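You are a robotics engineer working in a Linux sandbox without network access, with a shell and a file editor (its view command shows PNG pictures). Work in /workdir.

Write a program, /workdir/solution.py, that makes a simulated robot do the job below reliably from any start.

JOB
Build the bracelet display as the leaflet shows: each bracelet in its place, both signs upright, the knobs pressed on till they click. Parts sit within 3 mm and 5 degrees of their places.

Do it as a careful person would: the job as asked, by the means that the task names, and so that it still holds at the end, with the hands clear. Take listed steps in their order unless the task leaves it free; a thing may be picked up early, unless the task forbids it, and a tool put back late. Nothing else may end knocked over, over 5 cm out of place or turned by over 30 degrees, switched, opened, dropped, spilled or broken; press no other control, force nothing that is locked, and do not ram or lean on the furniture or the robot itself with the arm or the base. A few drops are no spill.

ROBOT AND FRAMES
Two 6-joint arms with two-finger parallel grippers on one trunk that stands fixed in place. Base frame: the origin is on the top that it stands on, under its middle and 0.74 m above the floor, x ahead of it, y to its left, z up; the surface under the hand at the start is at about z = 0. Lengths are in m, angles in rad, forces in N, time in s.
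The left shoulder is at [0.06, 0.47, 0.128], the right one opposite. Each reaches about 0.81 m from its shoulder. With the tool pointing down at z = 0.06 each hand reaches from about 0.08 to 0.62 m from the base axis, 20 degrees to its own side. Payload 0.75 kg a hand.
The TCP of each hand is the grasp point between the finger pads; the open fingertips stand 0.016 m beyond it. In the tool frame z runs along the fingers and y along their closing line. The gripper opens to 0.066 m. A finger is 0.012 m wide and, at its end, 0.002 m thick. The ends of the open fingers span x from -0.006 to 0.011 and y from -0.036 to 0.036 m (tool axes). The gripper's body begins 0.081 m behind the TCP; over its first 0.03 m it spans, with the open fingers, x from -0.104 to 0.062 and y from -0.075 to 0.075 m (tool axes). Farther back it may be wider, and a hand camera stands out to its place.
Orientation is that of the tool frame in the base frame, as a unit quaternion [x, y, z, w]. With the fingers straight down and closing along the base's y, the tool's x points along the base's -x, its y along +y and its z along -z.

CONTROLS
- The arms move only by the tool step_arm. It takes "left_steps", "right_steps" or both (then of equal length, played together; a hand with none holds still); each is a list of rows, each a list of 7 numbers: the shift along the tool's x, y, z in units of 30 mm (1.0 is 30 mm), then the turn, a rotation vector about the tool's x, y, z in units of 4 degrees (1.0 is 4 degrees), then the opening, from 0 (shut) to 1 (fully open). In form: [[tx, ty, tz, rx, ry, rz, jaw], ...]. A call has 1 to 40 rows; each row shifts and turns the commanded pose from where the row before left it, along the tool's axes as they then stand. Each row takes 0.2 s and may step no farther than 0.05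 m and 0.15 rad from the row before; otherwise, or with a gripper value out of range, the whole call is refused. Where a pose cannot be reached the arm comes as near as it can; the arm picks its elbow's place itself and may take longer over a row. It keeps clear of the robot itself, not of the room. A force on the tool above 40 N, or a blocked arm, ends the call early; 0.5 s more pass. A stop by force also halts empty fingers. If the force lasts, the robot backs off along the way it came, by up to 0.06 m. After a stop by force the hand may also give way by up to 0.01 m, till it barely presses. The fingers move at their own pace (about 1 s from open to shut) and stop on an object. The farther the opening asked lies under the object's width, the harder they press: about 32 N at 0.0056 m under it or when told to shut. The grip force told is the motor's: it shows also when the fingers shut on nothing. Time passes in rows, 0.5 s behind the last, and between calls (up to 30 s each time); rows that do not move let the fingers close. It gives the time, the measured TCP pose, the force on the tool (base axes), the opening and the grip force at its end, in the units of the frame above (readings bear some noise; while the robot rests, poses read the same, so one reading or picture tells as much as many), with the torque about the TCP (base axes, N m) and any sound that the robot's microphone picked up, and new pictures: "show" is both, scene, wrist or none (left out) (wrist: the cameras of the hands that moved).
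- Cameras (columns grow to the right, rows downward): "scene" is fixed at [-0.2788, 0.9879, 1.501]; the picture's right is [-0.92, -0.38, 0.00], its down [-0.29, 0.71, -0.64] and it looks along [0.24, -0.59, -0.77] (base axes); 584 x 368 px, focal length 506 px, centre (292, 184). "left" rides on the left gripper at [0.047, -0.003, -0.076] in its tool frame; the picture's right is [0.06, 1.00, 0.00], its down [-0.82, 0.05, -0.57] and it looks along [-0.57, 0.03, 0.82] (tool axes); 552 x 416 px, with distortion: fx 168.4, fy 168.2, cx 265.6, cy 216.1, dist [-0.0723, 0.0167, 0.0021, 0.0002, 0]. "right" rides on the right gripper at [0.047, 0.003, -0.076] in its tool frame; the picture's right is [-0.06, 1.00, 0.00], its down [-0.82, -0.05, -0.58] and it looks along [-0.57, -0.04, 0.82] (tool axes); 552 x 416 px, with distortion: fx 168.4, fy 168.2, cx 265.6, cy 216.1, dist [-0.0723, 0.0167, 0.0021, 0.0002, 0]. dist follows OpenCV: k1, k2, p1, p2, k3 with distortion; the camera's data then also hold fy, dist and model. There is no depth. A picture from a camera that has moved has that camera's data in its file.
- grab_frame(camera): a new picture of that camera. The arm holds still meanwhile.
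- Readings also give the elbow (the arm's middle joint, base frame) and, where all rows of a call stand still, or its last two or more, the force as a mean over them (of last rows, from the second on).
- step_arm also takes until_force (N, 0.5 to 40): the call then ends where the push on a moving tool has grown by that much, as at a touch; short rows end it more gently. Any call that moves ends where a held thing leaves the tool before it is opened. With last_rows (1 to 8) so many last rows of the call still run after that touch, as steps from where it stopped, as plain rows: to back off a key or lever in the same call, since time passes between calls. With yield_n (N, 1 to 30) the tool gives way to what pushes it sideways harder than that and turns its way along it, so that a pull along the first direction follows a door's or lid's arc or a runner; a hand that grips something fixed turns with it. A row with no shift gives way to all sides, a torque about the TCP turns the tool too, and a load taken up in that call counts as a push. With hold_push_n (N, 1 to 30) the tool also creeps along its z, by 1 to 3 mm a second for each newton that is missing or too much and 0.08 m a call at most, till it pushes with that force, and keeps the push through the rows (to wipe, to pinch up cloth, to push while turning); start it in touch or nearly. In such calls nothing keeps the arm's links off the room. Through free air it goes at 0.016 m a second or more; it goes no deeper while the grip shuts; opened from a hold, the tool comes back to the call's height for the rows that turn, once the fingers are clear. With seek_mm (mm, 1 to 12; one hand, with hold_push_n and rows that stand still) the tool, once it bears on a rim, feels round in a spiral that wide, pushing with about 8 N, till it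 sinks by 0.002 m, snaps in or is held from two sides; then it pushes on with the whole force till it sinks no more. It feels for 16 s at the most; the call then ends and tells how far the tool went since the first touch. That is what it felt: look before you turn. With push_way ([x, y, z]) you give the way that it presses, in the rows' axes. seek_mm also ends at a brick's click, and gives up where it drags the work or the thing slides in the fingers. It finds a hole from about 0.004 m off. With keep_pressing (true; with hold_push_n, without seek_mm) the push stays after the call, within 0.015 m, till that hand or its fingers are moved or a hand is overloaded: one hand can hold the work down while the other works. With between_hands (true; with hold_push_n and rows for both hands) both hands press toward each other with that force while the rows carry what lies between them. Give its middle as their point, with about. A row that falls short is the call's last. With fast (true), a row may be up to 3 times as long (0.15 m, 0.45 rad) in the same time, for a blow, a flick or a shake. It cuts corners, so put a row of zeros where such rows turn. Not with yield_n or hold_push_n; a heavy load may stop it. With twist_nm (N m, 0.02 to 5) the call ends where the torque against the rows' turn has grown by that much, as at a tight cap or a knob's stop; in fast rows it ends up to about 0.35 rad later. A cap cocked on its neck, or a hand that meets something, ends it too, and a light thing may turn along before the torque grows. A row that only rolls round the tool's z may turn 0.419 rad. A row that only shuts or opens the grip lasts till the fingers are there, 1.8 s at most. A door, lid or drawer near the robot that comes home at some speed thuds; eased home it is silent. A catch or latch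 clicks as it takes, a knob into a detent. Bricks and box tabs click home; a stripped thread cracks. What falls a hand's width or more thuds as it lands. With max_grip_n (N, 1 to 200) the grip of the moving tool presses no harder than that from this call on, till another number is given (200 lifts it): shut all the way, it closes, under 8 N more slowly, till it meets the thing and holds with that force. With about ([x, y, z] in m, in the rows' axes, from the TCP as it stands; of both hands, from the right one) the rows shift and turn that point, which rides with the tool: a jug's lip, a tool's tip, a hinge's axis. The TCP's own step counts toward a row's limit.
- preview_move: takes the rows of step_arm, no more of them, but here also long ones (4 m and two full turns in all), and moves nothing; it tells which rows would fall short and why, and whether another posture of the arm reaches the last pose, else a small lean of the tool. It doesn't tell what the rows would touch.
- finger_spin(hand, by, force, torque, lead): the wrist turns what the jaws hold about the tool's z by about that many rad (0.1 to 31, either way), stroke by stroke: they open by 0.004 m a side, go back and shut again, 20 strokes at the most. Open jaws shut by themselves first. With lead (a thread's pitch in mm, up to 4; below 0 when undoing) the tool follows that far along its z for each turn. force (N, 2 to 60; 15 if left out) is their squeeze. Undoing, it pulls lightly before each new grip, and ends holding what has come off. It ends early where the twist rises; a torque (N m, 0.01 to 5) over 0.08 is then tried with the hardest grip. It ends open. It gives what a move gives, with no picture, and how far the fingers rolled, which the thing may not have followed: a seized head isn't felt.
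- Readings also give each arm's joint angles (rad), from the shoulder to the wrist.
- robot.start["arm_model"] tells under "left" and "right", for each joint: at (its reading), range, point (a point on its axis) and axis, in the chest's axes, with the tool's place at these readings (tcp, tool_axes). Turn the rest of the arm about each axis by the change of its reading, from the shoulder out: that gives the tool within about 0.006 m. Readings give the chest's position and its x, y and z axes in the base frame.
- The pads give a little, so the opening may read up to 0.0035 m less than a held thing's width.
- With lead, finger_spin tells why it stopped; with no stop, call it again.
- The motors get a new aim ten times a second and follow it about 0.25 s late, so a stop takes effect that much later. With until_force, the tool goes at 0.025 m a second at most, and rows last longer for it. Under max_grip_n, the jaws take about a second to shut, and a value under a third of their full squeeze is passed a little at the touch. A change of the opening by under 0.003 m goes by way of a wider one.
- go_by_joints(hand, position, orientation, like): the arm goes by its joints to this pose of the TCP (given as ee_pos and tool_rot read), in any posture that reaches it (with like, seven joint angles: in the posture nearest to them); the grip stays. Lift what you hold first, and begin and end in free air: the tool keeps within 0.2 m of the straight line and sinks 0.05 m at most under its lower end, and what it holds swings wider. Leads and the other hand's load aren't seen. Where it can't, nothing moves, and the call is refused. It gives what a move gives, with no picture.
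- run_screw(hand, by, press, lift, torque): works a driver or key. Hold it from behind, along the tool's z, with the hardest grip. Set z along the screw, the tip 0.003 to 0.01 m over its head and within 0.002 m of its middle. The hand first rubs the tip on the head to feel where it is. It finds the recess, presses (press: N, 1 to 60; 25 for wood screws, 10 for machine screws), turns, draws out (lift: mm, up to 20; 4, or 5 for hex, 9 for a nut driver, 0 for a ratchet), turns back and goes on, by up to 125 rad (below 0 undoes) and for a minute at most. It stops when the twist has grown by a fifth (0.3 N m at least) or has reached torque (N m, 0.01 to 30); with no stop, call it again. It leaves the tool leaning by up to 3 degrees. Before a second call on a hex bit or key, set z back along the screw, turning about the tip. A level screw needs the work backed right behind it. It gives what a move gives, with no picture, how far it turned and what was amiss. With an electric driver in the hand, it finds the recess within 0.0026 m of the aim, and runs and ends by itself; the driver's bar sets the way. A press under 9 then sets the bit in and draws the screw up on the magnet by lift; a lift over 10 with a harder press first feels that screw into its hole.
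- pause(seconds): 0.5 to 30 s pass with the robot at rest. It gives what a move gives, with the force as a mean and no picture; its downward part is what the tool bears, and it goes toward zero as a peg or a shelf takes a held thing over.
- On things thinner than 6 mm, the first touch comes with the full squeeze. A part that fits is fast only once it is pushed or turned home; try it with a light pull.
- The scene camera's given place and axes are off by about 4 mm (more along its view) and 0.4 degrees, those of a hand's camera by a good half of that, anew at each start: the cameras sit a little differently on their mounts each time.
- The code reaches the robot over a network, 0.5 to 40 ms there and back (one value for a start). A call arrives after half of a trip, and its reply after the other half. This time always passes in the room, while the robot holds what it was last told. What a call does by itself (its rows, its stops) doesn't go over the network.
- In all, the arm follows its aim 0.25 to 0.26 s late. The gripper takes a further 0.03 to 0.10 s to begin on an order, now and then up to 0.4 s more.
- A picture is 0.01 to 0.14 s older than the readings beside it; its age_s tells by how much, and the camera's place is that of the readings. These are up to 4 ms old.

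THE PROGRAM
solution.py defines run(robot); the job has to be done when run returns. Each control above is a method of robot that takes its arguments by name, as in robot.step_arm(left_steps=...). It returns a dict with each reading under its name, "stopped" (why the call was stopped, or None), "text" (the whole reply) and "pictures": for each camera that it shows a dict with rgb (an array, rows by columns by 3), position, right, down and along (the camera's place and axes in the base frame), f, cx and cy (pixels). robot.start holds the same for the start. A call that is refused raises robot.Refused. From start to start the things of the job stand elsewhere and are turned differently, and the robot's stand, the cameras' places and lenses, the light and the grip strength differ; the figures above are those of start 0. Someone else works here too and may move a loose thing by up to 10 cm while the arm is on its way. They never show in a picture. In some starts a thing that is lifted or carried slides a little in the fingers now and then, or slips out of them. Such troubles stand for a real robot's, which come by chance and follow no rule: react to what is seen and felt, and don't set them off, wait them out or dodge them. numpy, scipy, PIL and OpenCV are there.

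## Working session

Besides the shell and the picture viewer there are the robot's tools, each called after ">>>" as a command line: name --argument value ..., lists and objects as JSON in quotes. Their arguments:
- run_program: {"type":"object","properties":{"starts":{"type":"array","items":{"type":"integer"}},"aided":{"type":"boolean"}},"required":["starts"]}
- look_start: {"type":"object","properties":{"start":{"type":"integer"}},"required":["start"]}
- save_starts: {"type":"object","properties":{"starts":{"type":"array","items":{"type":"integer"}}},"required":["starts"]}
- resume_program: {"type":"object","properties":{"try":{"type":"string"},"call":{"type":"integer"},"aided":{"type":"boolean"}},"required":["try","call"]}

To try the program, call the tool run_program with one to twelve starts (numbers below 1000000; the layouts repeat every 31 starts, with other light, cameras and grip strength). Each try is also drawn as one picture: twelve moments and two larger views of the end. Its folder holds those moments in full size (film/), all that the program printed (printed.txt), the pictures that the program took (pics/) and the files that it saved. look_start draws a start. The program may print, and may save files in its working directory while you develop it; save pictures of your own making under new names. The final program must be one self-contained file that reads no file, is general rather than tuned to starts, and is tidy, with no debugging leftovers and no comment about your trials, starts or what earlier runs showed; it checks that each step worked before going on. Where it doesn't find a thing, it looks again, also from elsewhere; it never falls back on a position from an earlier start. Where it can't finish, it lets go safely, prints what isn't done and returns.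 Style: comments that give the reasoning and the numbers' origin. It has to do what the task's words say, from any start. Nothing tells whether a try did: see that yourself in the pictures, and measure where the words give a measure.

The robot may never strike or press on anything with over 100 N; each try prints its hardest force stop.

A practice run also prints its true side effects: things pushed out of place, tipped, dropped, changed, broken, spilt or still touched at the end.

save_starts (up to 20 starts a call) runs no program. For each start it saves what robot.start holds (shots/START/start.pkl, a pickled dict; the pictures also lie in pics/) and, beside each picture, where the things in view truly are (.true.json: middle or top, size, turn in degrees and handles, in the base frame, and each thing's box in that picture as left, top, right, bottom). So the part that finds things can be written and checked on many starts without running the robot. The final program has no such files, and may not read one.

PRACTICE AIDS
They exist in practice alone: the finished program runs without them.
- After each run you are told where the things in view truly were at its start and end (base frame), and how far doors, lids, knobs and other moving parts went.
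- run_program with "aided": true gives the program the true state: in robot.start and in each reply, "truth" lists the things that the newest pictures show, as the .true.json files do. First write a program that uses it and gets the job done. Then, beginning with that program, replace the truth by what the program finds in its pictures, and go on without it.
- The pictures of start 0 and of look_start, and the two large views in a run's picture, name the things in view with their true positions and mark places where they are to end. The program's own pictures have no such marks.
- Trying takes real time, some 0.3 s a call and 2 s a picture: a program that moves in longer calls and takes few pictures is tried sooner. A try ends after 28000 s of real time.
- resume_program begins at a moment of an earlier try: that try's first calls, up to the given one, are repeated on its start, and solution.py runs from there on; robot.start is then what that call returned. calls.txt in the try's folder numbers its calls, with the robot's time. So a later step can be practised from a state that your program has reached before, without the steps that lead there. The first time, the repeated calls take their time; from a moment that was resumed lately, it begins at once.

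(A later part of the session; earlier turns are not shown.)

```bash
cd /workdir; cat src/22_ringfit.py src/25_parts.py
```

```text
# The mean outline of a braid (mm); it is as if it began a little under the table.
RING = hoop([(23, 2.6), (23, 12.6), (25, 16.6), (28.6, 16.6), (30.7, 12.6), (30.7, 2.6), (28.6, -1.4), (25, -1.4)])
KNOT_ANGLES = np.arange(0, 360, 1.0) * DEG


def fit_ring(views, pose, others=(), reach=10 * MM):
    """Centre a bracelet in the plane of this pose and turn its x to the knot, if that shows. Gives the pose, and how clear it is.

    A braid has no clean outline, and the white and grey ones differ from the table mostly by their texture. So the look
    of ring and background is learnt on the spot, and the silhouette is moved to where the pixels look most like ring.
    """
    cell = 0.6 * MM
    half = int((0.046 + reach) / cell)
    plane = grid([-half, -half], [half + 1, half + 1], 1) * cell + 9 * MM * UP
    radius = np.hypot(plane[..., 0], plane[..., 1])

    def blur(image, size):
        return cv2.GaussianBlur(image, (0, 0), size * MM / cell)

    hidden = [view.covered(others) for view in views]
    for reach in (reach, reach / 2, 2 * MM):
        steps = int(reach / cell)
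        places, knots, clearness = 0, 0, []
        for view, covered in zip(views, hidden):
            pixels = view.project(apply(pose, plane))
            shown = view.shows(pixels, covered, pose[2, 3] + 9 * MM)
            colour = view.colour(sample(view.rgb, pixels))
            texture = np.log(blur(np.abs(blur(colour[..., 0], 0.5) - blur(colour[..., 0], 1.5)), 1.3) + 0.008)
            looks = np.dstack([blur(colour, 0.8), texture])
            ring = sample(view.mask(RING, pose).astype(np.float32), pixels)
            near = blur(ring, 1.5)
            inside, outside = shown & (near > 0.7), shown & (near < 0.1) & (radius < 0.048)
            if min(inside.sum(), outside.sum()) < 500:
                continue
            odds = blur(likelihood(looks, inside) - likelihood(looks, outside), 0.5)
            evidence = np.float32(np.tanh(odds / 2) * shown)
            places = places + cv2.matchTemplate(evidence, ring[steps:-steps, steps:-steps], cv2.TM_CCORR)
            beyond = evidence * (near < 0.3)
            knots = knots + cv2.filter2D(beyond, -1, np.float32(radius < 5.5 * MM)[half - 10:half + 11, half - 10:half + 11])
            clearness.append((evidence[inside].mean() - evidence[outside].mean()) / 2)
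        if not clearness:
            return pose, 0.0
        places = cv2.resize(places, None, fx=3, fy=3, interpolation=cv2.INTER_CUBIC)
        row, column = (np.array(np.unravel_index(places.argmax(), places.shape)) - 1) / 3 - steps
        pose = pose @ shift(column * cell, row * cell)
    circle = [half + column, half + row] + 33 * MM / cell * np.c_[np.cos(KNOT_ANGLES), np.sin(KNOT_ANGLES)]
    knots = sample(knots, circle[None])[0] * (cell / MM) ** 2 / len(clearness)
    angle = KNOT_ANGLES[knots.argmax()]
    lead = knots.max() - knots[np.abs(wrap(KNOT_ANGLES - angle)) > 20 * DEG].max()      # mm² more than anywhere else
    weights = np.maximum(knots - knots.max() + 15, 0) * (np.abs(wrap(KNOT_ANGLES - angle)) < 12 * DEG)
    angle += weights @ wrap(KNOT_ANGLES - angle) / weights.sum()
    return pose @ turn(2, angle * (lead > 12)), np.mean(clearness)


def likelihood(looks, among):
    """Log density of each pixel's looks under a heavy-tailed bell that is fitted to the chosen pixels."""
    chosen = looks[among]
    spread = np.cov(chosen.T) + np.diag([0.05, 0.006, 0.008, 0.1]) ** 2
    gaps = looks - chosen.mean(0)
    return -0.5 * np.log(np.linalg.det(spread)) - 6 * np.log1p(((gaps @ np.linalg.inv(spread)) * gaps).sum(-1) / 8)


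class Braid:
    """The pattern of a bracelet in the fingers. Its outline can't tell a slide towards the camera from one across; this can."""

    def __init__(self, view, held, others):
        around, section = (a.ravel() for a in np.meshgrid(np.arange(0, 360, 2.5) * DEG, np.arange(-45, 226, 18) * DEG))
        outwards, across, up = np.c_[np.cos(around), np.sin(around), 0 * around], np.cos(section)[:, None], np.sin(section)[:, None] * UP
        self.points = (outwards * (27 + 3.5 * across) + 7.6 * UP + 8 * up) * MM
        eye = apply(inverse(view.tool @ held), view.pose[:3, 3])
        self.facing = (unit(2 * outwards * across + up) * unit(eye - self.points)).sum(1) > 0.5
        self.first, self.held, self.shown = view, held, self.in_sight(view, held, others)

    def in_sight(self, view, held, others):
        points = apply(view.tool @ held, self.points)
        return self.facing & view.shows(view.project(points), view.covered(others), points[:, 2])

    def follow(self, view, others):
        """The pose, slid and swivelled between the pads, in which the pattern shows best; and its correlation."""
        held, points = self.held, self.points[self.shown & self.in_sight(view, self.held, others)]
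        if len(points) < 50:
            return held, 0.0

        def read(view, helds):
            """The fine light and shade at the points, for each pose in the tool's axes."""
            bright = view.colour(view.rgb)[..., 0]
            values = sample(cv2.GaussianBlur(bright, (0, 0), 0.8) - cv2.GaussianBlur(bright, (0, 0), 3), view.project(apply(view.tool @ helds, points)))
            return unit(values - values.mean(1, keepdims=True))

        pattern = read(self.first, held[None])[0]
        for step, count in ((1.5, 8), (0.5, 3)):      # mm
            x, z = (a.ravel() * step for a in np.meshgrid(*[np.arange(-count, count + 1)] * 2))
            best = []
            for swivel in np.arange(-2, 3) * 3 * step:
                helds = shift(x * MM, 0, z * MM) @ shift(*TIP) @ turn(1, swivel * DEG) @ shift(*-TIP) @ held
                scores = read(view, helds) @ pattern - 0.002 * (np.hypot(x, z) + abs(swivel))
                best.append((scores.max(), helds[scores.argmax()]))
            score, held = max(best, key=lambda item: item[0])
        return held, score


# ------------------------------------------------------------------ the parts (mm; measured in pictures)

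WALNUT = Paint([(-1.7, -0.55), (0.07, 0.45), (-0.08, 0.4)])
BEECH = Paint([(-0.9, -0.1), (0.12, 0.35), (0.25, 0.6)])
BRASS = Paint([(-1.3, -0.2), (0.12, 0.3), (0.65, 1.5)], fringe=1.0)      # at its rim it mirrors what is behind it
BLACK = Paint([(-3, -1.0), (-0.15, 0.1), (-0.3, 0.1)])
CREAM = Paint([(-0.8, 0.4), (0.0, 0.15), (0.02, 0.25)])
TABLE = Paint([(-0.5, 0.5), (-0.06, 0.06), (-0.12, 0.1)])
CORDS = {"purple": Paint([(-1.8, -0.5), (0.12, 0.4), (-0.8, -0.33)]), "teal": Paint([(-1.8, -0.6), (-1.1, -0.35), (-0.7, -0.2)]),
         "pink": Paint([(-1.3, -0.2), (0.45, 0.9), (-0.12, 0.06)]), "yellow": Paint([(-1.5, -0.4), (0.05, 0.2), (0.6, 1.5)]),
         "grey": Paint([(-1.2, -0.6), (-0.09, 0), (-0.2, -0.03)], rough=True),
         "white": Paint([(-0.4, 0.1), (-0.06, 0.02), (-0.1, 0.02)], rough=True)}


def rectangle(length, width, band=0, middle=0):
    """A stencil's area: a rectangle, or a band round it."""
    def area(x, y):
        beyond = np.maximum(np.abs(x - middle) - length / 2, np.abs(y) - width / 2)
        return (beyond > 0) & (beyond < band) if band else beyond < 0
    return area


def annuli(*bounds):
    return lambda x, y: np.any([(np.hypot(x, y) >= inner) & (np.hypot(x, y) < outer) for inner, outer in bounds], axis=0)


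class Solid:
    """A block or a round post to keep clear of, as it stands in its thing's axes."""

    def __init__(self, low, high, length=0, width=0, radius=0, x=0, y=0, lean=0):
        self.pose = turn(1, lean) @ shift(x * MM, y * MM, (low + high) / 2 * MM)
        self.half, self.radius = np.array([length, width, high - low]) / 2 * MM, radius * MM
        ends = (low - high) / 2, (high - low) / 2
        self.hull = apply(self.pose, lathe([(radius, z) for z in ends], 12) if radius else
                          box((-length / 2, length / 2), (-width / 2, width / 2), ends))

    def distance(self, pose, points):
        beyond = np.abs(apply(inverse(pose @ self.pose), points)) - self.half
        x, y, z = beyond[..., 0], beyond[..., 1], beyond[..., 2]
        side = np.hypot(np.maximum(x, 0), np.maximum(y, 0)) + np.minimum(np.maximum(x, y), 0) - self.radius
        return np.hypot(np.maximum(side, 0), np.maximum(z, 0)) + np.minimum(np.maximum(side, z), 0)

    def balls(self):
        """Balls (x, y, z, radius) that fill it, well enough."""
        half = self.half + [self.radius, self.radius, 0]
        radius = max(half.min(), 6 * MM)
        axes = [np.linspace(-reach, reach, int(np.ceil(1.3 * reach / radius)) + 1) for reach in np.maximum(half - radius, 0)]
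        centres = apply(self.pose, np.array(list(itertools.product(*axes))))
        return np.c_[centres, np.full(len(centres), radius)]


# Spreads for Fit: a thing that is where it should be; one that lies flat somewhere near; one that may lie anyhow.
SNUG = [1.5 * MM, 1.5 * MM, 0.5 * MM, 0.003, 0.003, 0.02]
LEVEL = [10 * MM, 10 * MM, 0.7 * MM, 0.004, 0.004, 0.15]
LOOSE = [10 * MM] * 3 + [0.15] * 3


def plainest(fits):
    """Of fits with more and more freedom, a freer one counts only if it explains clearly more of the outline."""
    for rank, fit in enumerate(fits):
        fit.support -= 0.07 * rank
    return max(fits, key=lambda fit: fit.support)


class Thing:
    """Something on the table. Its origin is the middle of its underside; its pose is None while it is not known."""

    yaws = [0.0]       # at which its stencils are tried
    spreads = [LEVEL]
    enough = 0.5       # the least support with which it counts as seen

    def __init__(self, name):
        self.name, self.pose, self.mounted = name, None, False
        self.last_seen = None      # where to begin looking for it

    def hull(self):
        return [solid.hull for solid in self.solids]

    def guesses(self, pose):
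        """The ways it may lie where the stencils have found it."""
        return [pose]

    def measure(self, views, pose, others, reach, spreads=None):
        """The pose within the reach (m) that fits the pictures best, and its support."""
        distance = min(np.linalg.norm(view.pose[:3, 3] - pose[:3, 3]) for view in views)
        reach = min(16, reach * views[0].focal[0] / distance)
        fit = plainest([Fit(self, pose, views, spread, reach, others=others) for spread in spreads or self.spreads])
        return fit.pose, fit.support * min(1, fit.shown / 15)

    def lose(self):
        if self.pose is not None:
            self.pose, self.last_seen = None, self.pose[:3, 3] * [1, 1, 0]


class Base(Thing):
    """x points to its back; the price slot is at its front."""

    PEGS = [shift(14 * MM, side * 62 * MM, 22 * MM) for side in (1, -1)]      # left and right, as seen from the front
    paint = WALNUT
    faces = [([rounded_box((-60, 60), (-115, 115), (1, 21.2), 3.2)], WALNUT)] + [
        ([apply(peg, lathe([(6, -1), (6, 20), (3.9, 22)], 16))], BEECH) for peg in PEGS]
    stencils, yaws = [(15, rectangle(112, 222), rectangle(130, 240, 20))], np.arange(0, 180, 6) * DEG
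    solids = [Solid(0, 22, 120, 230), Solid(0, 31, 14, 59, x=-44.5)] + [Solid(0, 44, radius=6, x=14, y=y) for y in (62, -62)]

    def guesses(self, pose):
        return [pose, pose @ turn(2, np.pi)]


class Leaflet(Thing):
    """The tent card, which leans back. Its origin lies under its dark print of the display from above."""

    LEAN = 26 * DEG
    paint = WALNUT
    faces = [([apply(turn(1, LEAN), box((0, 0.1), (-65.5, 65.5), (13, 81)))], WALNUT)]
    stencils = [(z, rectangle(6, 125, middle=0.49 * z), lambda x, y, z=z: (np.abs(x - 0.49 * z) < 4) & (np.abs(np.abs(y) - 80) < 10))
                for z in (18, 30, 67)] + [(z, lambda x, y: x > np.inf, rectangle(6, 125, middle=0.49 * z)) for z in (3, 82)]
    yaws = np.arange(-30, 31, 6) * DEG
    solids = [Solid(0, 297, 60, 420, x=30, y=103, lean=LEAN), Solid(0, 150, 100, 420, x=143, y=103)]


class Holder(Thing):
    """The stand in which the two signs come, 30 mm to either side of its middle."""

    SLOTS = {"header sign": shift(0, 30 * MM, 10 * MM), "price sign": shift(0, -30 * MM, 10 * MM)}
    paint = Paint([(-1.3, -0.4), (0.08, 0.3), (0.05, 0.4)])
    faces = [([box((-42, 42), (-45, 45), (0, 7))], paint), ([box((-35, 35), (28.5, 31.5), (10, 60))], BLACK)]
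    stencils, yaws = [(7, rectangle(78, 84), rectangle(92, 98, 15))], np.arange(0, 180, 10) * DEG
    solids = [Solid(0, 19, 84, 90)]

    def guesses(self, pose):
        return [pose @ turn(2, k * np.pi / 2) for k in range(4)]


YAWS = np.arange(24) * 15 * DEG
LEANS = np.arange(-36, 49, 12) * DEG


class Grip:
    """A way to hold a part (mm), at each of the YAWS and LEANS: the height of the fingertips, the width between them, and
    how far they open. within: how far the hand's yaw may be from the given one, or its opposite. lean: the best, and the
    scale. aside: off the part's middle, along the closing line. back: the open fingers go down and up this far behind."""

    def __init__(self, height, width, opening, yaw=0, within=90, lean=(0, 35), aside=0, back=0):
        self.height, self.width, self.opening, self.back = height * MM, width * MM, opening * MM, back * MM
        self.grasps, self.approaches = (flat(0, 0, YAWS[:, None], self.height) @ shift(-behind, aside * MM)
                                        @ turn(1, np.pi - LEANS) @ shift(*-TIP) for behind in (0, self.back))
        askew = np.abs(wrap(2 * (YAWS[:, None] - yaw * DEG))) / 2 / DEG
        self.dislike = np.where(askew < within + 1, ((LEANS / DEG - lean[0]) / lean[1]) ** 2, np.inf)


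class Part(Thing):
    """A thing that is to be mounted. place: its pose in the base's axes. depth: how far it goes down into or over what takes it."""

    turns = range(24)      # by which steps of 15 degrees it may be turned in its place
    slots = None           # if it can't stand on the table: where on the base it may be set down on its way

    def __init__(self, name, place, depth):
        super().__init__(name)
        self.place, self.depth = place, depth * MM
        self.taken_from, self.times_fitted = None, 0
        self.failed = []      # the grasps with which something went wrong

    def rise(self, grip):
        """How far the hand rises from the grasp: till the fingertips are 25 mm over the part, and till it is off its seat."""
        return max(np.vstack(self.hull())[:, 2].max() + 25 * MM - grip.height, (self.pose[2, 3] > 15 * MM) * (self.depth + 20 * MM))

    def in_place(self, base, allowance=3 * MM):
        """Whether it is within the task's 3 mm and 5 degrees."""
        off, ways = inverse(base @ self.place) @ self.pose, len(self.turns)
        askew = wrap(heading(off) * ways) / ways if ways < len(YAWS) else 0
        return np.linalg.norm(off[:3, 3]) < allowance and np.hypot(tilt(off), askew) < 5 * DEG

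    def measure_held(self, view, held, others, lifted):
        """Its pose in the tool's axes. One picture hardly tells its distance; but before it is lifted its height is known, and
        afterwards it can only slide down or up between the pads, and swivel."""
        x, _, z = view.tool[2, :3]
        plumb = view.tool @ shift(*TIP) @ turn(1, np.arctan2(x, z))
        spread = [0.4 * MM, 0.3 * MM, 3 * MM, 0.01, 0.08, 0.01] if lifted else [1.5 * MM, 0.5 * MM, 0.5 * MM, 0.01, 0.02, 0.02]
        fit = Fit(self, view.tool @ held, [view], spread, 14 if lifted else 8, plumb)
        return inverse(view.tool) @ fit.pose if fit.support > 0.4 else held


class Roll(Part):
    grips = [Grip(50, 36, 58, lean=(24, 24))]      # leaning, the camera sees past it to the peg
    paint = BEECH
    faces = [([lathe([(18, 0), (18, 69), (12.3, 76)]), lathe([(4.9, 76), (4.9, 86.3)], 16),
               lathe([(3.4, 86), (3.4, 95), (1.5, 97)], 16)], BEECH)]
    stencils = [(z, annuli((0, 15)), annuli((24, 36))) for z in (10, 35, 60)]
    solids = [Solid(0, 75, radius=18), Solid(0, 97, radius=5)]

    def hull(self):
        return self.faces[0][0]

    def __init__(self, peg):
        super().__init__("display roll", peg, 22)


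class Bracelet(Part):
    """x points to its knot."""

    # From outside, where the open fingers barely pass, and not on the knot; or, to get it out of a corner, by its cord.
    grips = [Grip(4, 62, 66, within=45, back=22)] + [Grip(4, 8, 26, within=60, aside=aside) for aside in (27, -27)]
    grips[0].dislike[::2] += 2      # to the pads it has twelve corners, one at the knot; held by two of them it may turn
    turns = [0]
    stencils = [(9, annuli((24, 30)), annuli((0, 14), (40, 48)))]
    solids = [Solid(0, 18, radius=32), Solid(3, 15, radius=6, x=33)]
    HULL = hoop([(22, 0), (22, 18), (33, 18), (33, 0)], 12) + [solids[1].hull]

    def __init__(self, colour, peg, layer, knot):
        low = 18 * layer
        super().__init__(colour + " bracelet", peg @ flat(0, 0, (180 + knot) * DEG, low * MM), 97 - low)
        self.paint, self.braid = CORDS[colour], None
        self.faces = [(RING, self.paint)]

    def hull(self):
        return self.HULL

    def measure(self, views, pose, others, reach, spreads=None):
        pose, clearness = fit_ring(views, pose, others, reach)
        circle = apply(pose, lathe([(27, 9), (27, 15)], 60))
        matches = [view.read(self.paint.map(view), pixels[view.shows(pixels, view.covered(others), circle[:, 2])])
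                   for view in views for pixels in [view.project(circle)]]
        return pose, clearness * np.mean(np.concatenate(matches + [[0]]))

    def in_place(self, base):
        """Nothing but the hand centres it, so at first a third of the allowance is left for the measure's error."""
        return super().in_place(base, 2 * MM if self.times_fitted < 3 else 3 * MM)

    def measure_held(self, view, held, others, lifted):
        """Its pattern tells how it has slid. Lifted off its shadow, its outline is as good a measure as all that went before."""
        if lifted:
            slid, likeness = self.braid.follow(view, others)
            if likeness > 0.4:
                pose, clearness = fit_ring([view], view.tool @ slid, others, 5 * MM)
                held = slid @ shift(*(inverse(view.tool @ slid) @ pose)[:3, 3] * (clearness > 0.7) / 2)
        self.braid = Braid(view, held, others)
        return held


class Bar(Part):
    """x runs along it. It is held by the rails on its top, so that the fingers stay clear of whatever it lies on."""

    PLACE, SLOT = (flat(14 * MM, 0, np.pi / 2, z * MM) for z in (100, 110))
    grips, turns = [Grip(12, 13, 30, within=0, lean=(0, 17))], [0, 12]
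    paint = WALNUT
    faces = [([box((-82.5, 82.5), y, (0, 7.7)) for y in ((-14.1, -6), (6, 14.1))] + [box((-39, 39), (-6.7, 6.7), (7, 18.7))]
              + [box(x, (-7, 7), (0, 7.7)) for x in ((-82.5, -68), (-56, 56), (68, 82.5))]
              + [piece + [x * MM, 0, 0] for x in (-62, 62) for piece in hoop([(5.5, 0), (5.5, 7.7), (9, 7.7), (9, 0)], 10)], WALNUT)]
    stencils, yaws = [(12, rectangle(156, 22), rectangle(175, 40, 12))], np.arange(0, 180, 4) * DEG
    solids = [Solid(0, 8, 165, 28.4), Solid(0, 19, 78, 13.4)]
    spreads = [LOOSE]

    def __init__(self):
        super().__init__("top bar", self.PLACE, 19)

    def guesses(self, pose):
        """It may lie flat, or lean on its rest along its length or across."""
        return [pose @ shift(z=7 * MM) @ turn(0, roll * DEG) @ turn(1, pitch * DEG)
                for roll, pitch in ((0, 0), (0, 10), (0, -10), (30, 0), (-30, 0))]


class Knob(Part):
    grips = [Grip(4, 22, 40, lean=(-24, 24))]      # at this lean the camera is straight above it
    paint = BRASS
    faces = [([lathe([(11, 0), (11, 14), (9, 18), (6.3, 21)])], BRASS)]
    stencils = [(10, annuli((0, 9)), annuli((17, 26)))]
    solids = [Solid(0, 21, radius=11)]

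    def __init__(self, peg):
        super().__init__("brass knob", peg @ shift(z=88 * MM), 9)

    def in_place(self, base):
        """Only its click tells that it is on."""
        return self.mounted

    def measure_held(self, view, held, others, lifted):
        """Its rim fades into what is behind it, but the middle of its yellow is sure. A later slide doesn't show from above."""
        points = grid([-14 * MM] * 2, [14.1 * MM] * 2, 0.5 * MM) + 11 * MM * UP
        for _ in range(0 if lifted else 3):
            yellow = view.colour(sample(view.rgb, view.project(apply(view.tool @ held, points))))[..., 2]
            held = held @ shift(*np.average(points[..., :2], (0, 1), np.clip(yellow - 0.35, 1e-6, 0.3)))
        return held


class Sign(Part):
    """It stands upright, with x along its width. Both of its sides are printed. It is held by its edges, if the fingers
    open that far, or by its faces."""

    turns = [0, 12]
    spreads = [[3 * MM, 3 * MM, 0.7 * MM, 0.005, 0.005, 0.05], LOOSE]

    def __init__(self, name, place, length, height, paint, slots):
        super().__init__(name, place, 9)
        self.paint, self.slots = paint, slots
        self.grips = [Grip(height - 20, length, length + 12, 90, 0)] * (length < 53) + [Grip(height - 18, 3, 18, within=0)]
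        self.grips[0].dislike[:, np.isclose(LEANS, -24 * DEG)] += 2      # from straight above a slide wouldn't show
        self.faces = [([box((-length / 2, length / 2), (-1.5, 1.5), (0, height))], paint)]
        self.solids = [Solid(0, height, length, 3)]


def parts_in_order():
    """The leaflet's steps 2 to 8. Its knots point to the front, turned by so many degrees to the right."""
    left, right = Base.PEGS
    return [Roll(left), Roll(right), Bracelet("purple", left, 0, 25), Bracelet("teal", right, 0, -25), Bracelet("pink", left, 1, 0),
            Bracelet("yellow", right, 1, 0), Bracelet("white", left, 2, -25), Bracelet("grey", right, 2, 25), Bar(), Knob(left), Knob(right),
            Sign("price sign", flat(-44.5 * MM, 0, np.pi / 2, 22 * MM), 50, 40, CREAM, [Bar.SLOT]),
            Sign("header sign", Bar.SLOT, 70, 50, BLACK, [])]
```

```bash
cd /workdir; cat src/50_world.py src/60_eyes.py
```

```text
# ------------------------------------------------------------------ keeping clear

class World:
    """The things that have been found, the clutter that is left over, and ways for the arms between them."""

    MARGIN = 25 * MM      # a hand under way strays from its path by up to half of this
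    TRUNK = [Solid(0, 50, radius=55), Solid(0, 100, radius=35), Solid(0, 900, radius=25, x=-5)]
    FOOT = [Solid(0, 30, radius=105), Solid(0, 160, radius=50)]      # of an arm

    def __init__(self, arms):
        self.arms, self.things, self.clutter = arms, [], None

    def known(self, *but):
        return [thing for thing in self.things if thing.pose is not None and thing not in but]

    def carve(self, views):
        """Clutter is the space up to 6 cm high which no picture shows to be bare table or a known thing."""
        table = grid(*WORK_AREA, 0.01).reshape(-1, 3)
        points = np.vstack([table + z * UP for z in np.arange(0.005, 0.06, 0.01)])
        free, seen = np.zeros((2, len(points)), bool)
        for view in views:
            pixels = view.project(points)
            shown = view.shows(pixels)
            strange = cv2.erode(np.uint8(TABLE.map(view) < 0.3) & (view.covered(self.known()) == 0), np.ones((3, 3), np.uint8))
            free |= shown & (view.read(strange, pixels) == 0)
            seen |= shown
        standing = np.logical_and.accumulate((seen & ~free).reshape(-1, len(table))).ravel()
        self.clutter = cKDTree(np.vstack([points[standing], [0, 0, -1]]))

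    def gaps(self, arm, joints, opening, load=None, but=(), at_work=False):
        """For each posture, the distance that the arm keeps from each obstacle; the last is the table.

        At work the fingers move slowly and are meant to come close, so their distances count up to fourfold.
        """
        hand, forearm, upper = arm.balls(joints, opening, load)
        both = np.concatenate([hand, forearm], -2)
        low, high = both[..., :2].reshape(-1, 2).min(0), both[..., :2].reshape(-1, 2).max(0)

        weights = np.ones(both.shape[-2])
        if at_work:
            weights[:2 * len(FINGER_BALLS)] = np.tile(np.interp(FINGER_BALLS[:, 2] / MM, [-60, -20, 12], [1.5, 2, 4]), 2)

        def to_solids(solids, pose, balls=both):
            return np.min([((solid.distance(pose, balls[..., :3]) - balls[..., 3]) * weights[:balls.shape[-2]]).min(-1) for solid in solids], 0)

        def to_balls(others, balls):
            return (np.linalg.norm(balls[..., None, :3] - others[..., None, :, :3], axis=-1) - balls[..., None, 3] - others[..., None, :, 3]).min((-1, -2))

        def doubtful(gap):
            """What is only surmised is avoided, but bars the way only from 4 cm deep on."""
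            return 5 * MM + np.where(gap > 0, gap, gap / 8)

        # The robot keeps these balls off a point of the arm's foot: there preview_move begins to refuse.
        guard = moved(arm.tool(joints), np.array([(0, side * (opening / MM / 2 + 4), -38, 151) for side in (-1, 1)] + [(-11, 0, -108, 182)]) * MM)
        gaps = [to_solids(self.TRUNK, np.eye(4)), to_solids(self.FOOT, shift(*arm.shoulder[:2]), hand), to_balls(upper[..., 1:, :], hand),
                to_balls(np.array([[*arm.shoulder[:2], 35 * MM, 0]]), guard)]
        if not at_work:      # before an arm sets to work, the other one makes way
            other, = (a for a in self.arms if a is not arm)
            gaps.append(to_balls(np.vstack(other.balls(other.joints, other.opening))[::3], both[..., ::2, :]) - 0.04)
        for thing in self.known(*but):
            if isinstance(thing, Leaflet):      # other cards may stand in a row with it
                wall = -apply(inverse(thing.pose @ turn(1, Leaflet.LEAN)), both[..., :3])[..., 0] - both[..., 3]
                gaps += [to_solids(thing.solids, thing.pose), doubtful(np.maximum(wall.clip(-0.01), both[..., 2] - 0.3).min(-1))]
            elif np.linalg.norm(thing.pose[:2, 3] - thing.pose[:2, 3].clip(low, high)) < 0.2:
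                gaps.append(to_solids(thing.solids, thing.pose))
        if self.clutter is not None:
            distances = self.clutter.query(hand[..., :3], distance_upper_bound=0.08)[0].clip(0, 1) - hand[..., 3] - 5 * MM
            gaps.append(doubtful(np.maximum(distances, distances * weights[:hand.shape[-2]]).min(-1)))
        return np.stack(gaps + [(hand[..., 2] - hand[..., 3]).min(-1)], -1)

    def cost(self, arm, poses, opening, but=()):
        """How ill each tool pose suits the arm: 0 with room all round, infinite out of reach or in a collision."""
        joints, room = arm.solve(poses)
        cost = np.full(room.shape, np.inf)
        if (room > 0).any():
            gaps = self.gaps(arm, joints[room > 0], opening, None, but, True)
            crowding = sum(weight * (np.maximum(1 - gaps[:, :-1] / near, 0) ** 2).sum(-1) for weight, near in ((4, self.MARGIN), (10, 8 * MM)))
            cost[room > 0] = np.where(gaps.min(-1) > 0, crowding + np.maximum(1 - room[room > 0] / 0.3, 0) ** 2, np.inf)
        return cost

    def route(self, arm, goal):
        """Joint angles to pass through: straight if that is clear, else with both ends raised, and drawn in if need be."""
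        load = None if arm.part is None else moved(arm.held, np.vstack([solid.balls() for solid in arm.part.solids]))
        best, best_lack = None, np.inf
        ways = [(0, 0)] + [(height, inwards) for inwards in (0, 0.06, 0.12) for height in (0.04, 0.08, 0.13, 0.19)]
        for height, inwards in ways:
            corners = [arm.joints] + [arm.raised(end, height, inwards) for end in (arm.joints, goal) if height] + [goal]
            path = np.vstack([np.linspace(a, b, int(np.abs(b - a) @ [25, 25, 20, 10, 10, 6]) + 2) for a, b in zip(corners, corners[1:])])
            gaps = self.gaps(arm, path, arm.opening, load, [arm.part])
            # Near its ends the way may be as narrow as they are.
            tips = arm.tool(path)[:, :3, 3]
            wanted = np.minimum(*(gaps[end] + 0.3 * np.linalg.norm(tips - tips[end], axis=1)[:, None] for end in (0, -1)))
            lack = (np.minimum(wanted, self.MARGIN) - gaps).max()
            if lack < best_lack - 1 * MM:
                best, best_lack = corners[1:], lack
            if lack < 3 * MM:
                break
        if best_lack > 18 * MM:
            raise Interrupted("no clear way")
        return best

    def free_spots(self, thing, count=10):
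        """Places on the table with room for the thing, above all those between the arms."""
        spots = grid((0.1, -0.36), (0.5, 0.22), 0.02).reshape(-1, 3) + 8 * MM * UP
        fixed = [(solid, shift(*arm.shoulder[:2])) for arm in self.arms for solid in self.FOOT] + [(self.TRUNK[0], np.eye(4))]
        solids = fixed + [(solid, other.pose) for other in self.known(thing) for solid in other.solids]
        room = np.min([solid.distance(pose, spots) for solid, pose in solids] + [self.clutter.query(spots)[0]], 0)
        room -= np.linalg.norm(np.vstack(thing.hull())[:, :2], axis=1).max()
        merit = np.where(room > 10 * MM, np.minimum(room, 0.05) - 0.15 * np.abs(spots[:, 1]), -np.inf)
        for _ in range(count):
            if merit.max() > -np.inf:
                spot = spots[merit.argmax()]
                merit[np.linalg.norm(spots - spot, axis=1) < 0.07] = -np.inf
                yield spot[:2]


# ------------------------------------------------------------------ choosing arm and grasp

class Move:
    """One carry: the arm takes the part with this grip, at this yaw and lean, to the goal. That is a pose on the table or,
    if the part is to be fitted into something, one in the base's axes."""

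    def __init__(self, cost, hand, index, goal, fitted, final):
        self.cost, (self.arm, self.grip), self.index, self.goal, self.fitted, self.final = cost, hand, index, goal, fitted, final
        self.grasp, self.approach = self.grip.grasps[index], self.grip.approaches[index]


def plan(world, part, base):
    """The next move towards the part's place. Its first grip is the best; the others are for awkward cases."""
    move = cheapest_move(world, part, base, part.grips[:1])
    if move.cost > 6 and len(part.grips) > 1:
        move = cheapest_move(world, part, base, part.grips)
    return move


def cheapest_move(world, part, base, grips):
    """If no arm can well take the part to its place in one carry, it is first set down where the rest is easy."""
    hands = list(itertools.product(world.arms, grips))

    def costs(pose, rise=None):
        found = {}
        for arm, grip in hands:
            up = rise or part.rise(grip)
            stops = [(1, 0, grip.grasps), (0.3, up / 2, grip.approaches), (0.15, up, grip.approaches), (0.15, up, grip.grasps)]
            found[arm, grip] = sum(weight * world.cost(arm, shift(z=z) @ pose @ poses, grip.opening, [part]) for weight, z, poses in stops)
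        return found

    def carry(hand, take, put, turn_steps):
        """The cheapest grasp where the part is turned by so many steps of YAWS: its cost and its index."""
        total = take + np.roll(put, -turn_steps, 0) + hand[1].dislike
        return total.min(), np.unravel_index(total.argmin(), total.shape)

    takes, puts = costs(part.pose), costs(base @ part.place, part.depth + 20 * MM)
    for hand, index in part.failed:
        if hand in takes:
            takes[hand][index] += 1.5
    moves = [Move(cost, hand, index, part.place @ turn(2, YAWS[k]), True, True)
             for hand in hands for k in part.turns for cost, index in [carry(hand, takes[hand], puts[hand], k)]]
    if min(move.cost for move in moves) > min(map(np.min, takes.values())) + min(map(np.min, puts.values())) + 3:
        fitted = part.slots is not None
        for stop in part.slots if fitted else [flat(*spot) for spot in world.free_spots(part)]:
            there = costs(base @ stop if fitted else stop)
            for k in part.turns if fitted else range(len(YAWS)):
                rest = min(carry(hand, np.roll(there[hand], -k, 0), puts[hand], j)[0] for hand in hands for j in part.turns)
                moves += [Move(cost + rest + 2.5, hand, index, stop @ turn(2, YAWS[k]), fitted, False)
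                          for hand in hands for cost, index in [carry(hand, takes[hand], there[hand], k)]]
    return min(moves, key=lambda move: move.cost)


# ------------------------------------------------------------------ finding the things

class Eyes:
    """Looks with the hand cameras, and keeps the world up to date."""

    SURVEY = [(0.34, 0), (0.16, -12), (0.47, 12)]    # x and lean of the hand: together they show the arm's half of the table
    ASIDE = [0, 0.07, -0.07]                         # each further survey is made from elsewhere

    def __init__(self, robot):
        self.robot = robot
        self.arms = [Arm(robot, "right"), Arm(robot, "left")]
        self.world, self.calibration = World(self.arms), Calibration(self.arms)
        self.base, self.leaflet, self.holder, self.parts = Base("base"), Leaflet("leaflet"), Holder("sign holder"), parts_in_order()
        self.world.things = [self.base, self.leaflet, self.holder] + self.parts

    def travel(self, arm, pose):
        """Through free air to the pose."""
        joints, room = arm.solve(pose)
        if room < -0.05:
            raise Interrupted("a pose is out of reach")
        arm.parked = False
        arm.anchor()
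        arm.follow(self.world.route(arm, joints), still=1)

    def clear_way(self, arm=None):
        """Every other arm goes aside, and is high enough there to be clear of all that stands on the table."""
        for other in self.arms:
            if other is not arm and not other.parked:
                self.travel(other, hand_pose([0.26, 0.45 * np.sign(other.shoulder[1]), 0.26]))
                other.parked = True

    def look_from(self, arm, pose):
        """A list with the picture from this pose; an empty one if the arm can't get there."""
        if pose is None:
            return []
        try:
            self.clear_way(arm)
            self.travel(arm, pose)
        except Interrupted:
            return []
        return [arm.look()]

    @staticmethod
    def bearing(arm, point):
        return np.arctan2(*(point - arm.shoulder)[1::-1])

    def vantage(self, arm, point, bearings, lean, spins, lowest=0.115):
        """The best pose near this one from which the camera looks at the point; angles in degrees, and the bearing counts from
        the shoulder's. The fingertips stay above the lowest height: that of the tallest loose part, wherever that may be."""
        off, bearing, spin, farther = (a.ravel() for a in np.meshgrid([0, 10, -10, 20, -20], bearings, spins, np.arange(0, 0.1, 0.03)))
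        distance = 0.1 + farther + max(lowest - point[2], 0.04)
        poses = (flat(*point[:2], bearing * DEG + self.bearing(arm, point), point[2]) @ turn(1, np.pi - (lean + off) * DEG)
                 @ turn(2, spin * DEG) @ shift(-40 * MM, 0, 76 * MM - distance))      # the camera sits 76 mm behind the TCP, and 47 mm aside
        costs = (self.world.cost(arm, poses, arm.opening, [arm.part])
                 + np.abs(off) / 20 + np.abs(bearing - bearing[0]) / 100 + np.abs(spin - spin[0]) / 200 + 10 * farther)
        costs[apply(poses, TIP)[:, 2] < lowest] = np.inf
        return poses[costs.argmin()] if costs.min() < 4 else None

    def survey(self, arm, aside):
        """Pictures of the arm's half of the table, from 0.24 m up."""
        y = (-0.29 if arm.side == "right" else 0.16) + aside
        for x, lean in self.SURVEY:
            yield from self.look_from(arm, hand_pose([x, y, 0.24], 0, lean * DEG))

    def find(self, thing, views, low=WORK_AREA[0], high=WORK_AREA[1]):
        """Search the pictures for a thing on the table."""
        others = [other for other in self.world.known(thing) if not (thing is self.base and other.mounted or
                                                                     thing is self.holder and isinstance(other, Sign))]
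        places = search(views, thing.paint, thing.stencils, thing.yaws, low, high, others) if views else []
        found = []
        for score, place in places:
            near = [view for view in views if view.shows(view.project(apply(place, lathe([(15, 10)], 6)))).any()]
            near = sorted(near, key=lambda view: np.linalg.norm(view.pose[:3, 3] - place[:3, 3]))[:3]
            if near and score > max(0.3, 0.7 * places[0][0]):
                found += [(support + 0.3 * score, pose) for guess in thing.guesses(place)
                          for pose, support in [thing.measure(near, guess, others, 12 * MM)] if support > thing.enough]
        if found:
            self.locate(thing, max(found, key=lambda item: item[0])[1])
        return bool(found)

    def locate(self, thing, pose):
        """Note the thing's pose, and that of the parts which stand on it."""
        thing.pose = pose
        for part in self.parts:
            if thing is self.base and part.mounted:
                part.pose = pose @ part.place
            elif thing is self.holder and isinstance(part, Sign) and not part.mounted:
                part.pose = pose @ Holder.SLOTS[part.name]

    def look_around(self, thing, arm, lowest=0.115):
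        """Look for the thing round the spot where it was last seen; it is moved by 10 cm at most, or has fallen there."""
        spot, views = thing.last_seen, []
        for bearing, lean in ((0, 10), (60, 25), (-60, 25)):
            new = self.look_from(arm, self.vantage(arm, spot, bearing, lean, [0, 45, -45], lowest))
            views += new
            if new and len(views) > 1 and self.find(thing, views, spot[:2] - 0.15, spot[:2] + 0.15):
                return True
        return False

    def look_for(self, thing):
        """Look for a thing that isn't where it was: round that spot with either arm, then all over the table."""
        if thing.last_seen is not None:
            for arm in sorted(self.arms, key=lambda arm: np.linalg.norm(arm.shoulder - thing.last_seen)):
                if self.look_around(thing, arm):
                    return True
        return any(self.find(thing, [view for arm in self.arms for view in self.survey(arm, aside)]) for aside in self.ASIDE[::-1])

    def calibrate(self, arm, view):
        """Use this picture of the base to calibrate the arm."""
        def best(guesses):
            return max((Fit(self.base, guess, [view], [0.03] * 3 + [0.1] * 3, 16) for guess in guesses), key=lambda fit: fit.support)

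        fit = None if self.base.pose is None else best([self.base.pose])
        if fit is None or fit.support < 0.7:
            fit = best([guess for _, place in search([view], WALNUT, Base.stencils, Base.yaws, *WORK_AREA, count=2)
                        for guess in self.base.guesses(place)])
        if fit.support < 0.7 or fit.shown < 80:
            return False
        # An arm that isn't calibrated yet sees the base up to 4 cm off; beyond that it has been moved.
        if self.base.pose is None or np.linalg.norm((fit.pose - self.base.pose)[:2, 3]) > (0.02 if self.calibration.pictures(arm) else 0.045):
            self.calibration.places.append(np.r_[fit.pose[:2, 3], heading(fit.pose)])
        self.calibration.see_base(view, fit)
        self.base.pose = self.calibration.base()
        return True

    def begin(self):
        """Calibrate both arms, and find the things."""
        views = []
        for arm in self.arms:
            self.calibration.see_fingers(View(self.robot.start["pictures"][arm.side], arm))
        for arm in self.arms:
            for aside in self.ASIDE:
                for view in self.survey(arm, aside):
                    views.append(view)
                    if not self.calibration.pictures(arm):
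                        self.calibrate(arm, view)
                if self.base.pose is not None:
                    break
            else:
                raise Interrupted("the base is not to be found")
            if self.leaflet.pose is None:
                self.find(self.leaflet, [view.update() for view in views])
            # Postures that differ in every joint, mirrored for the left arm; the last four are spares.
            for bearing, lean, spin in ((0, 10, 70), (-30, 45, -140), (30, 45, -70), (70, 45, -70), (0, -10, 0), (30, 45, 140), (-70, 45, 70),
                                        (-30, 25, 0), (0, 45, 0), (45, 20, 0), (0, 25, -70)):
                if self.calibration.pictures(arm) < 8:
                    pose = self.vantage(arm, self.base.pose[:3, 3] + 0.02 * UP, arm.sign[0] * bearing, lean, [arm.sign[0] * spin], 0.14)
                    for view in self.look_from(arm, pose):
                        self.calibrate(arm, view)
            if self.calibration.pictures(arm) < 3:
                raise Interrupted(f"the {arm.side} hand's camera doesn't get to see the base")
        views = [view.update() for view in views]
        for thing in sorted(self.world.things[1:], key=lambda thing: isinstance(thing, (Bracelet, Knob))):      # the large ones first
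            if not isinstance(thing, Sign):
                self.find(thing, views)
        self.world.carve(views)
```

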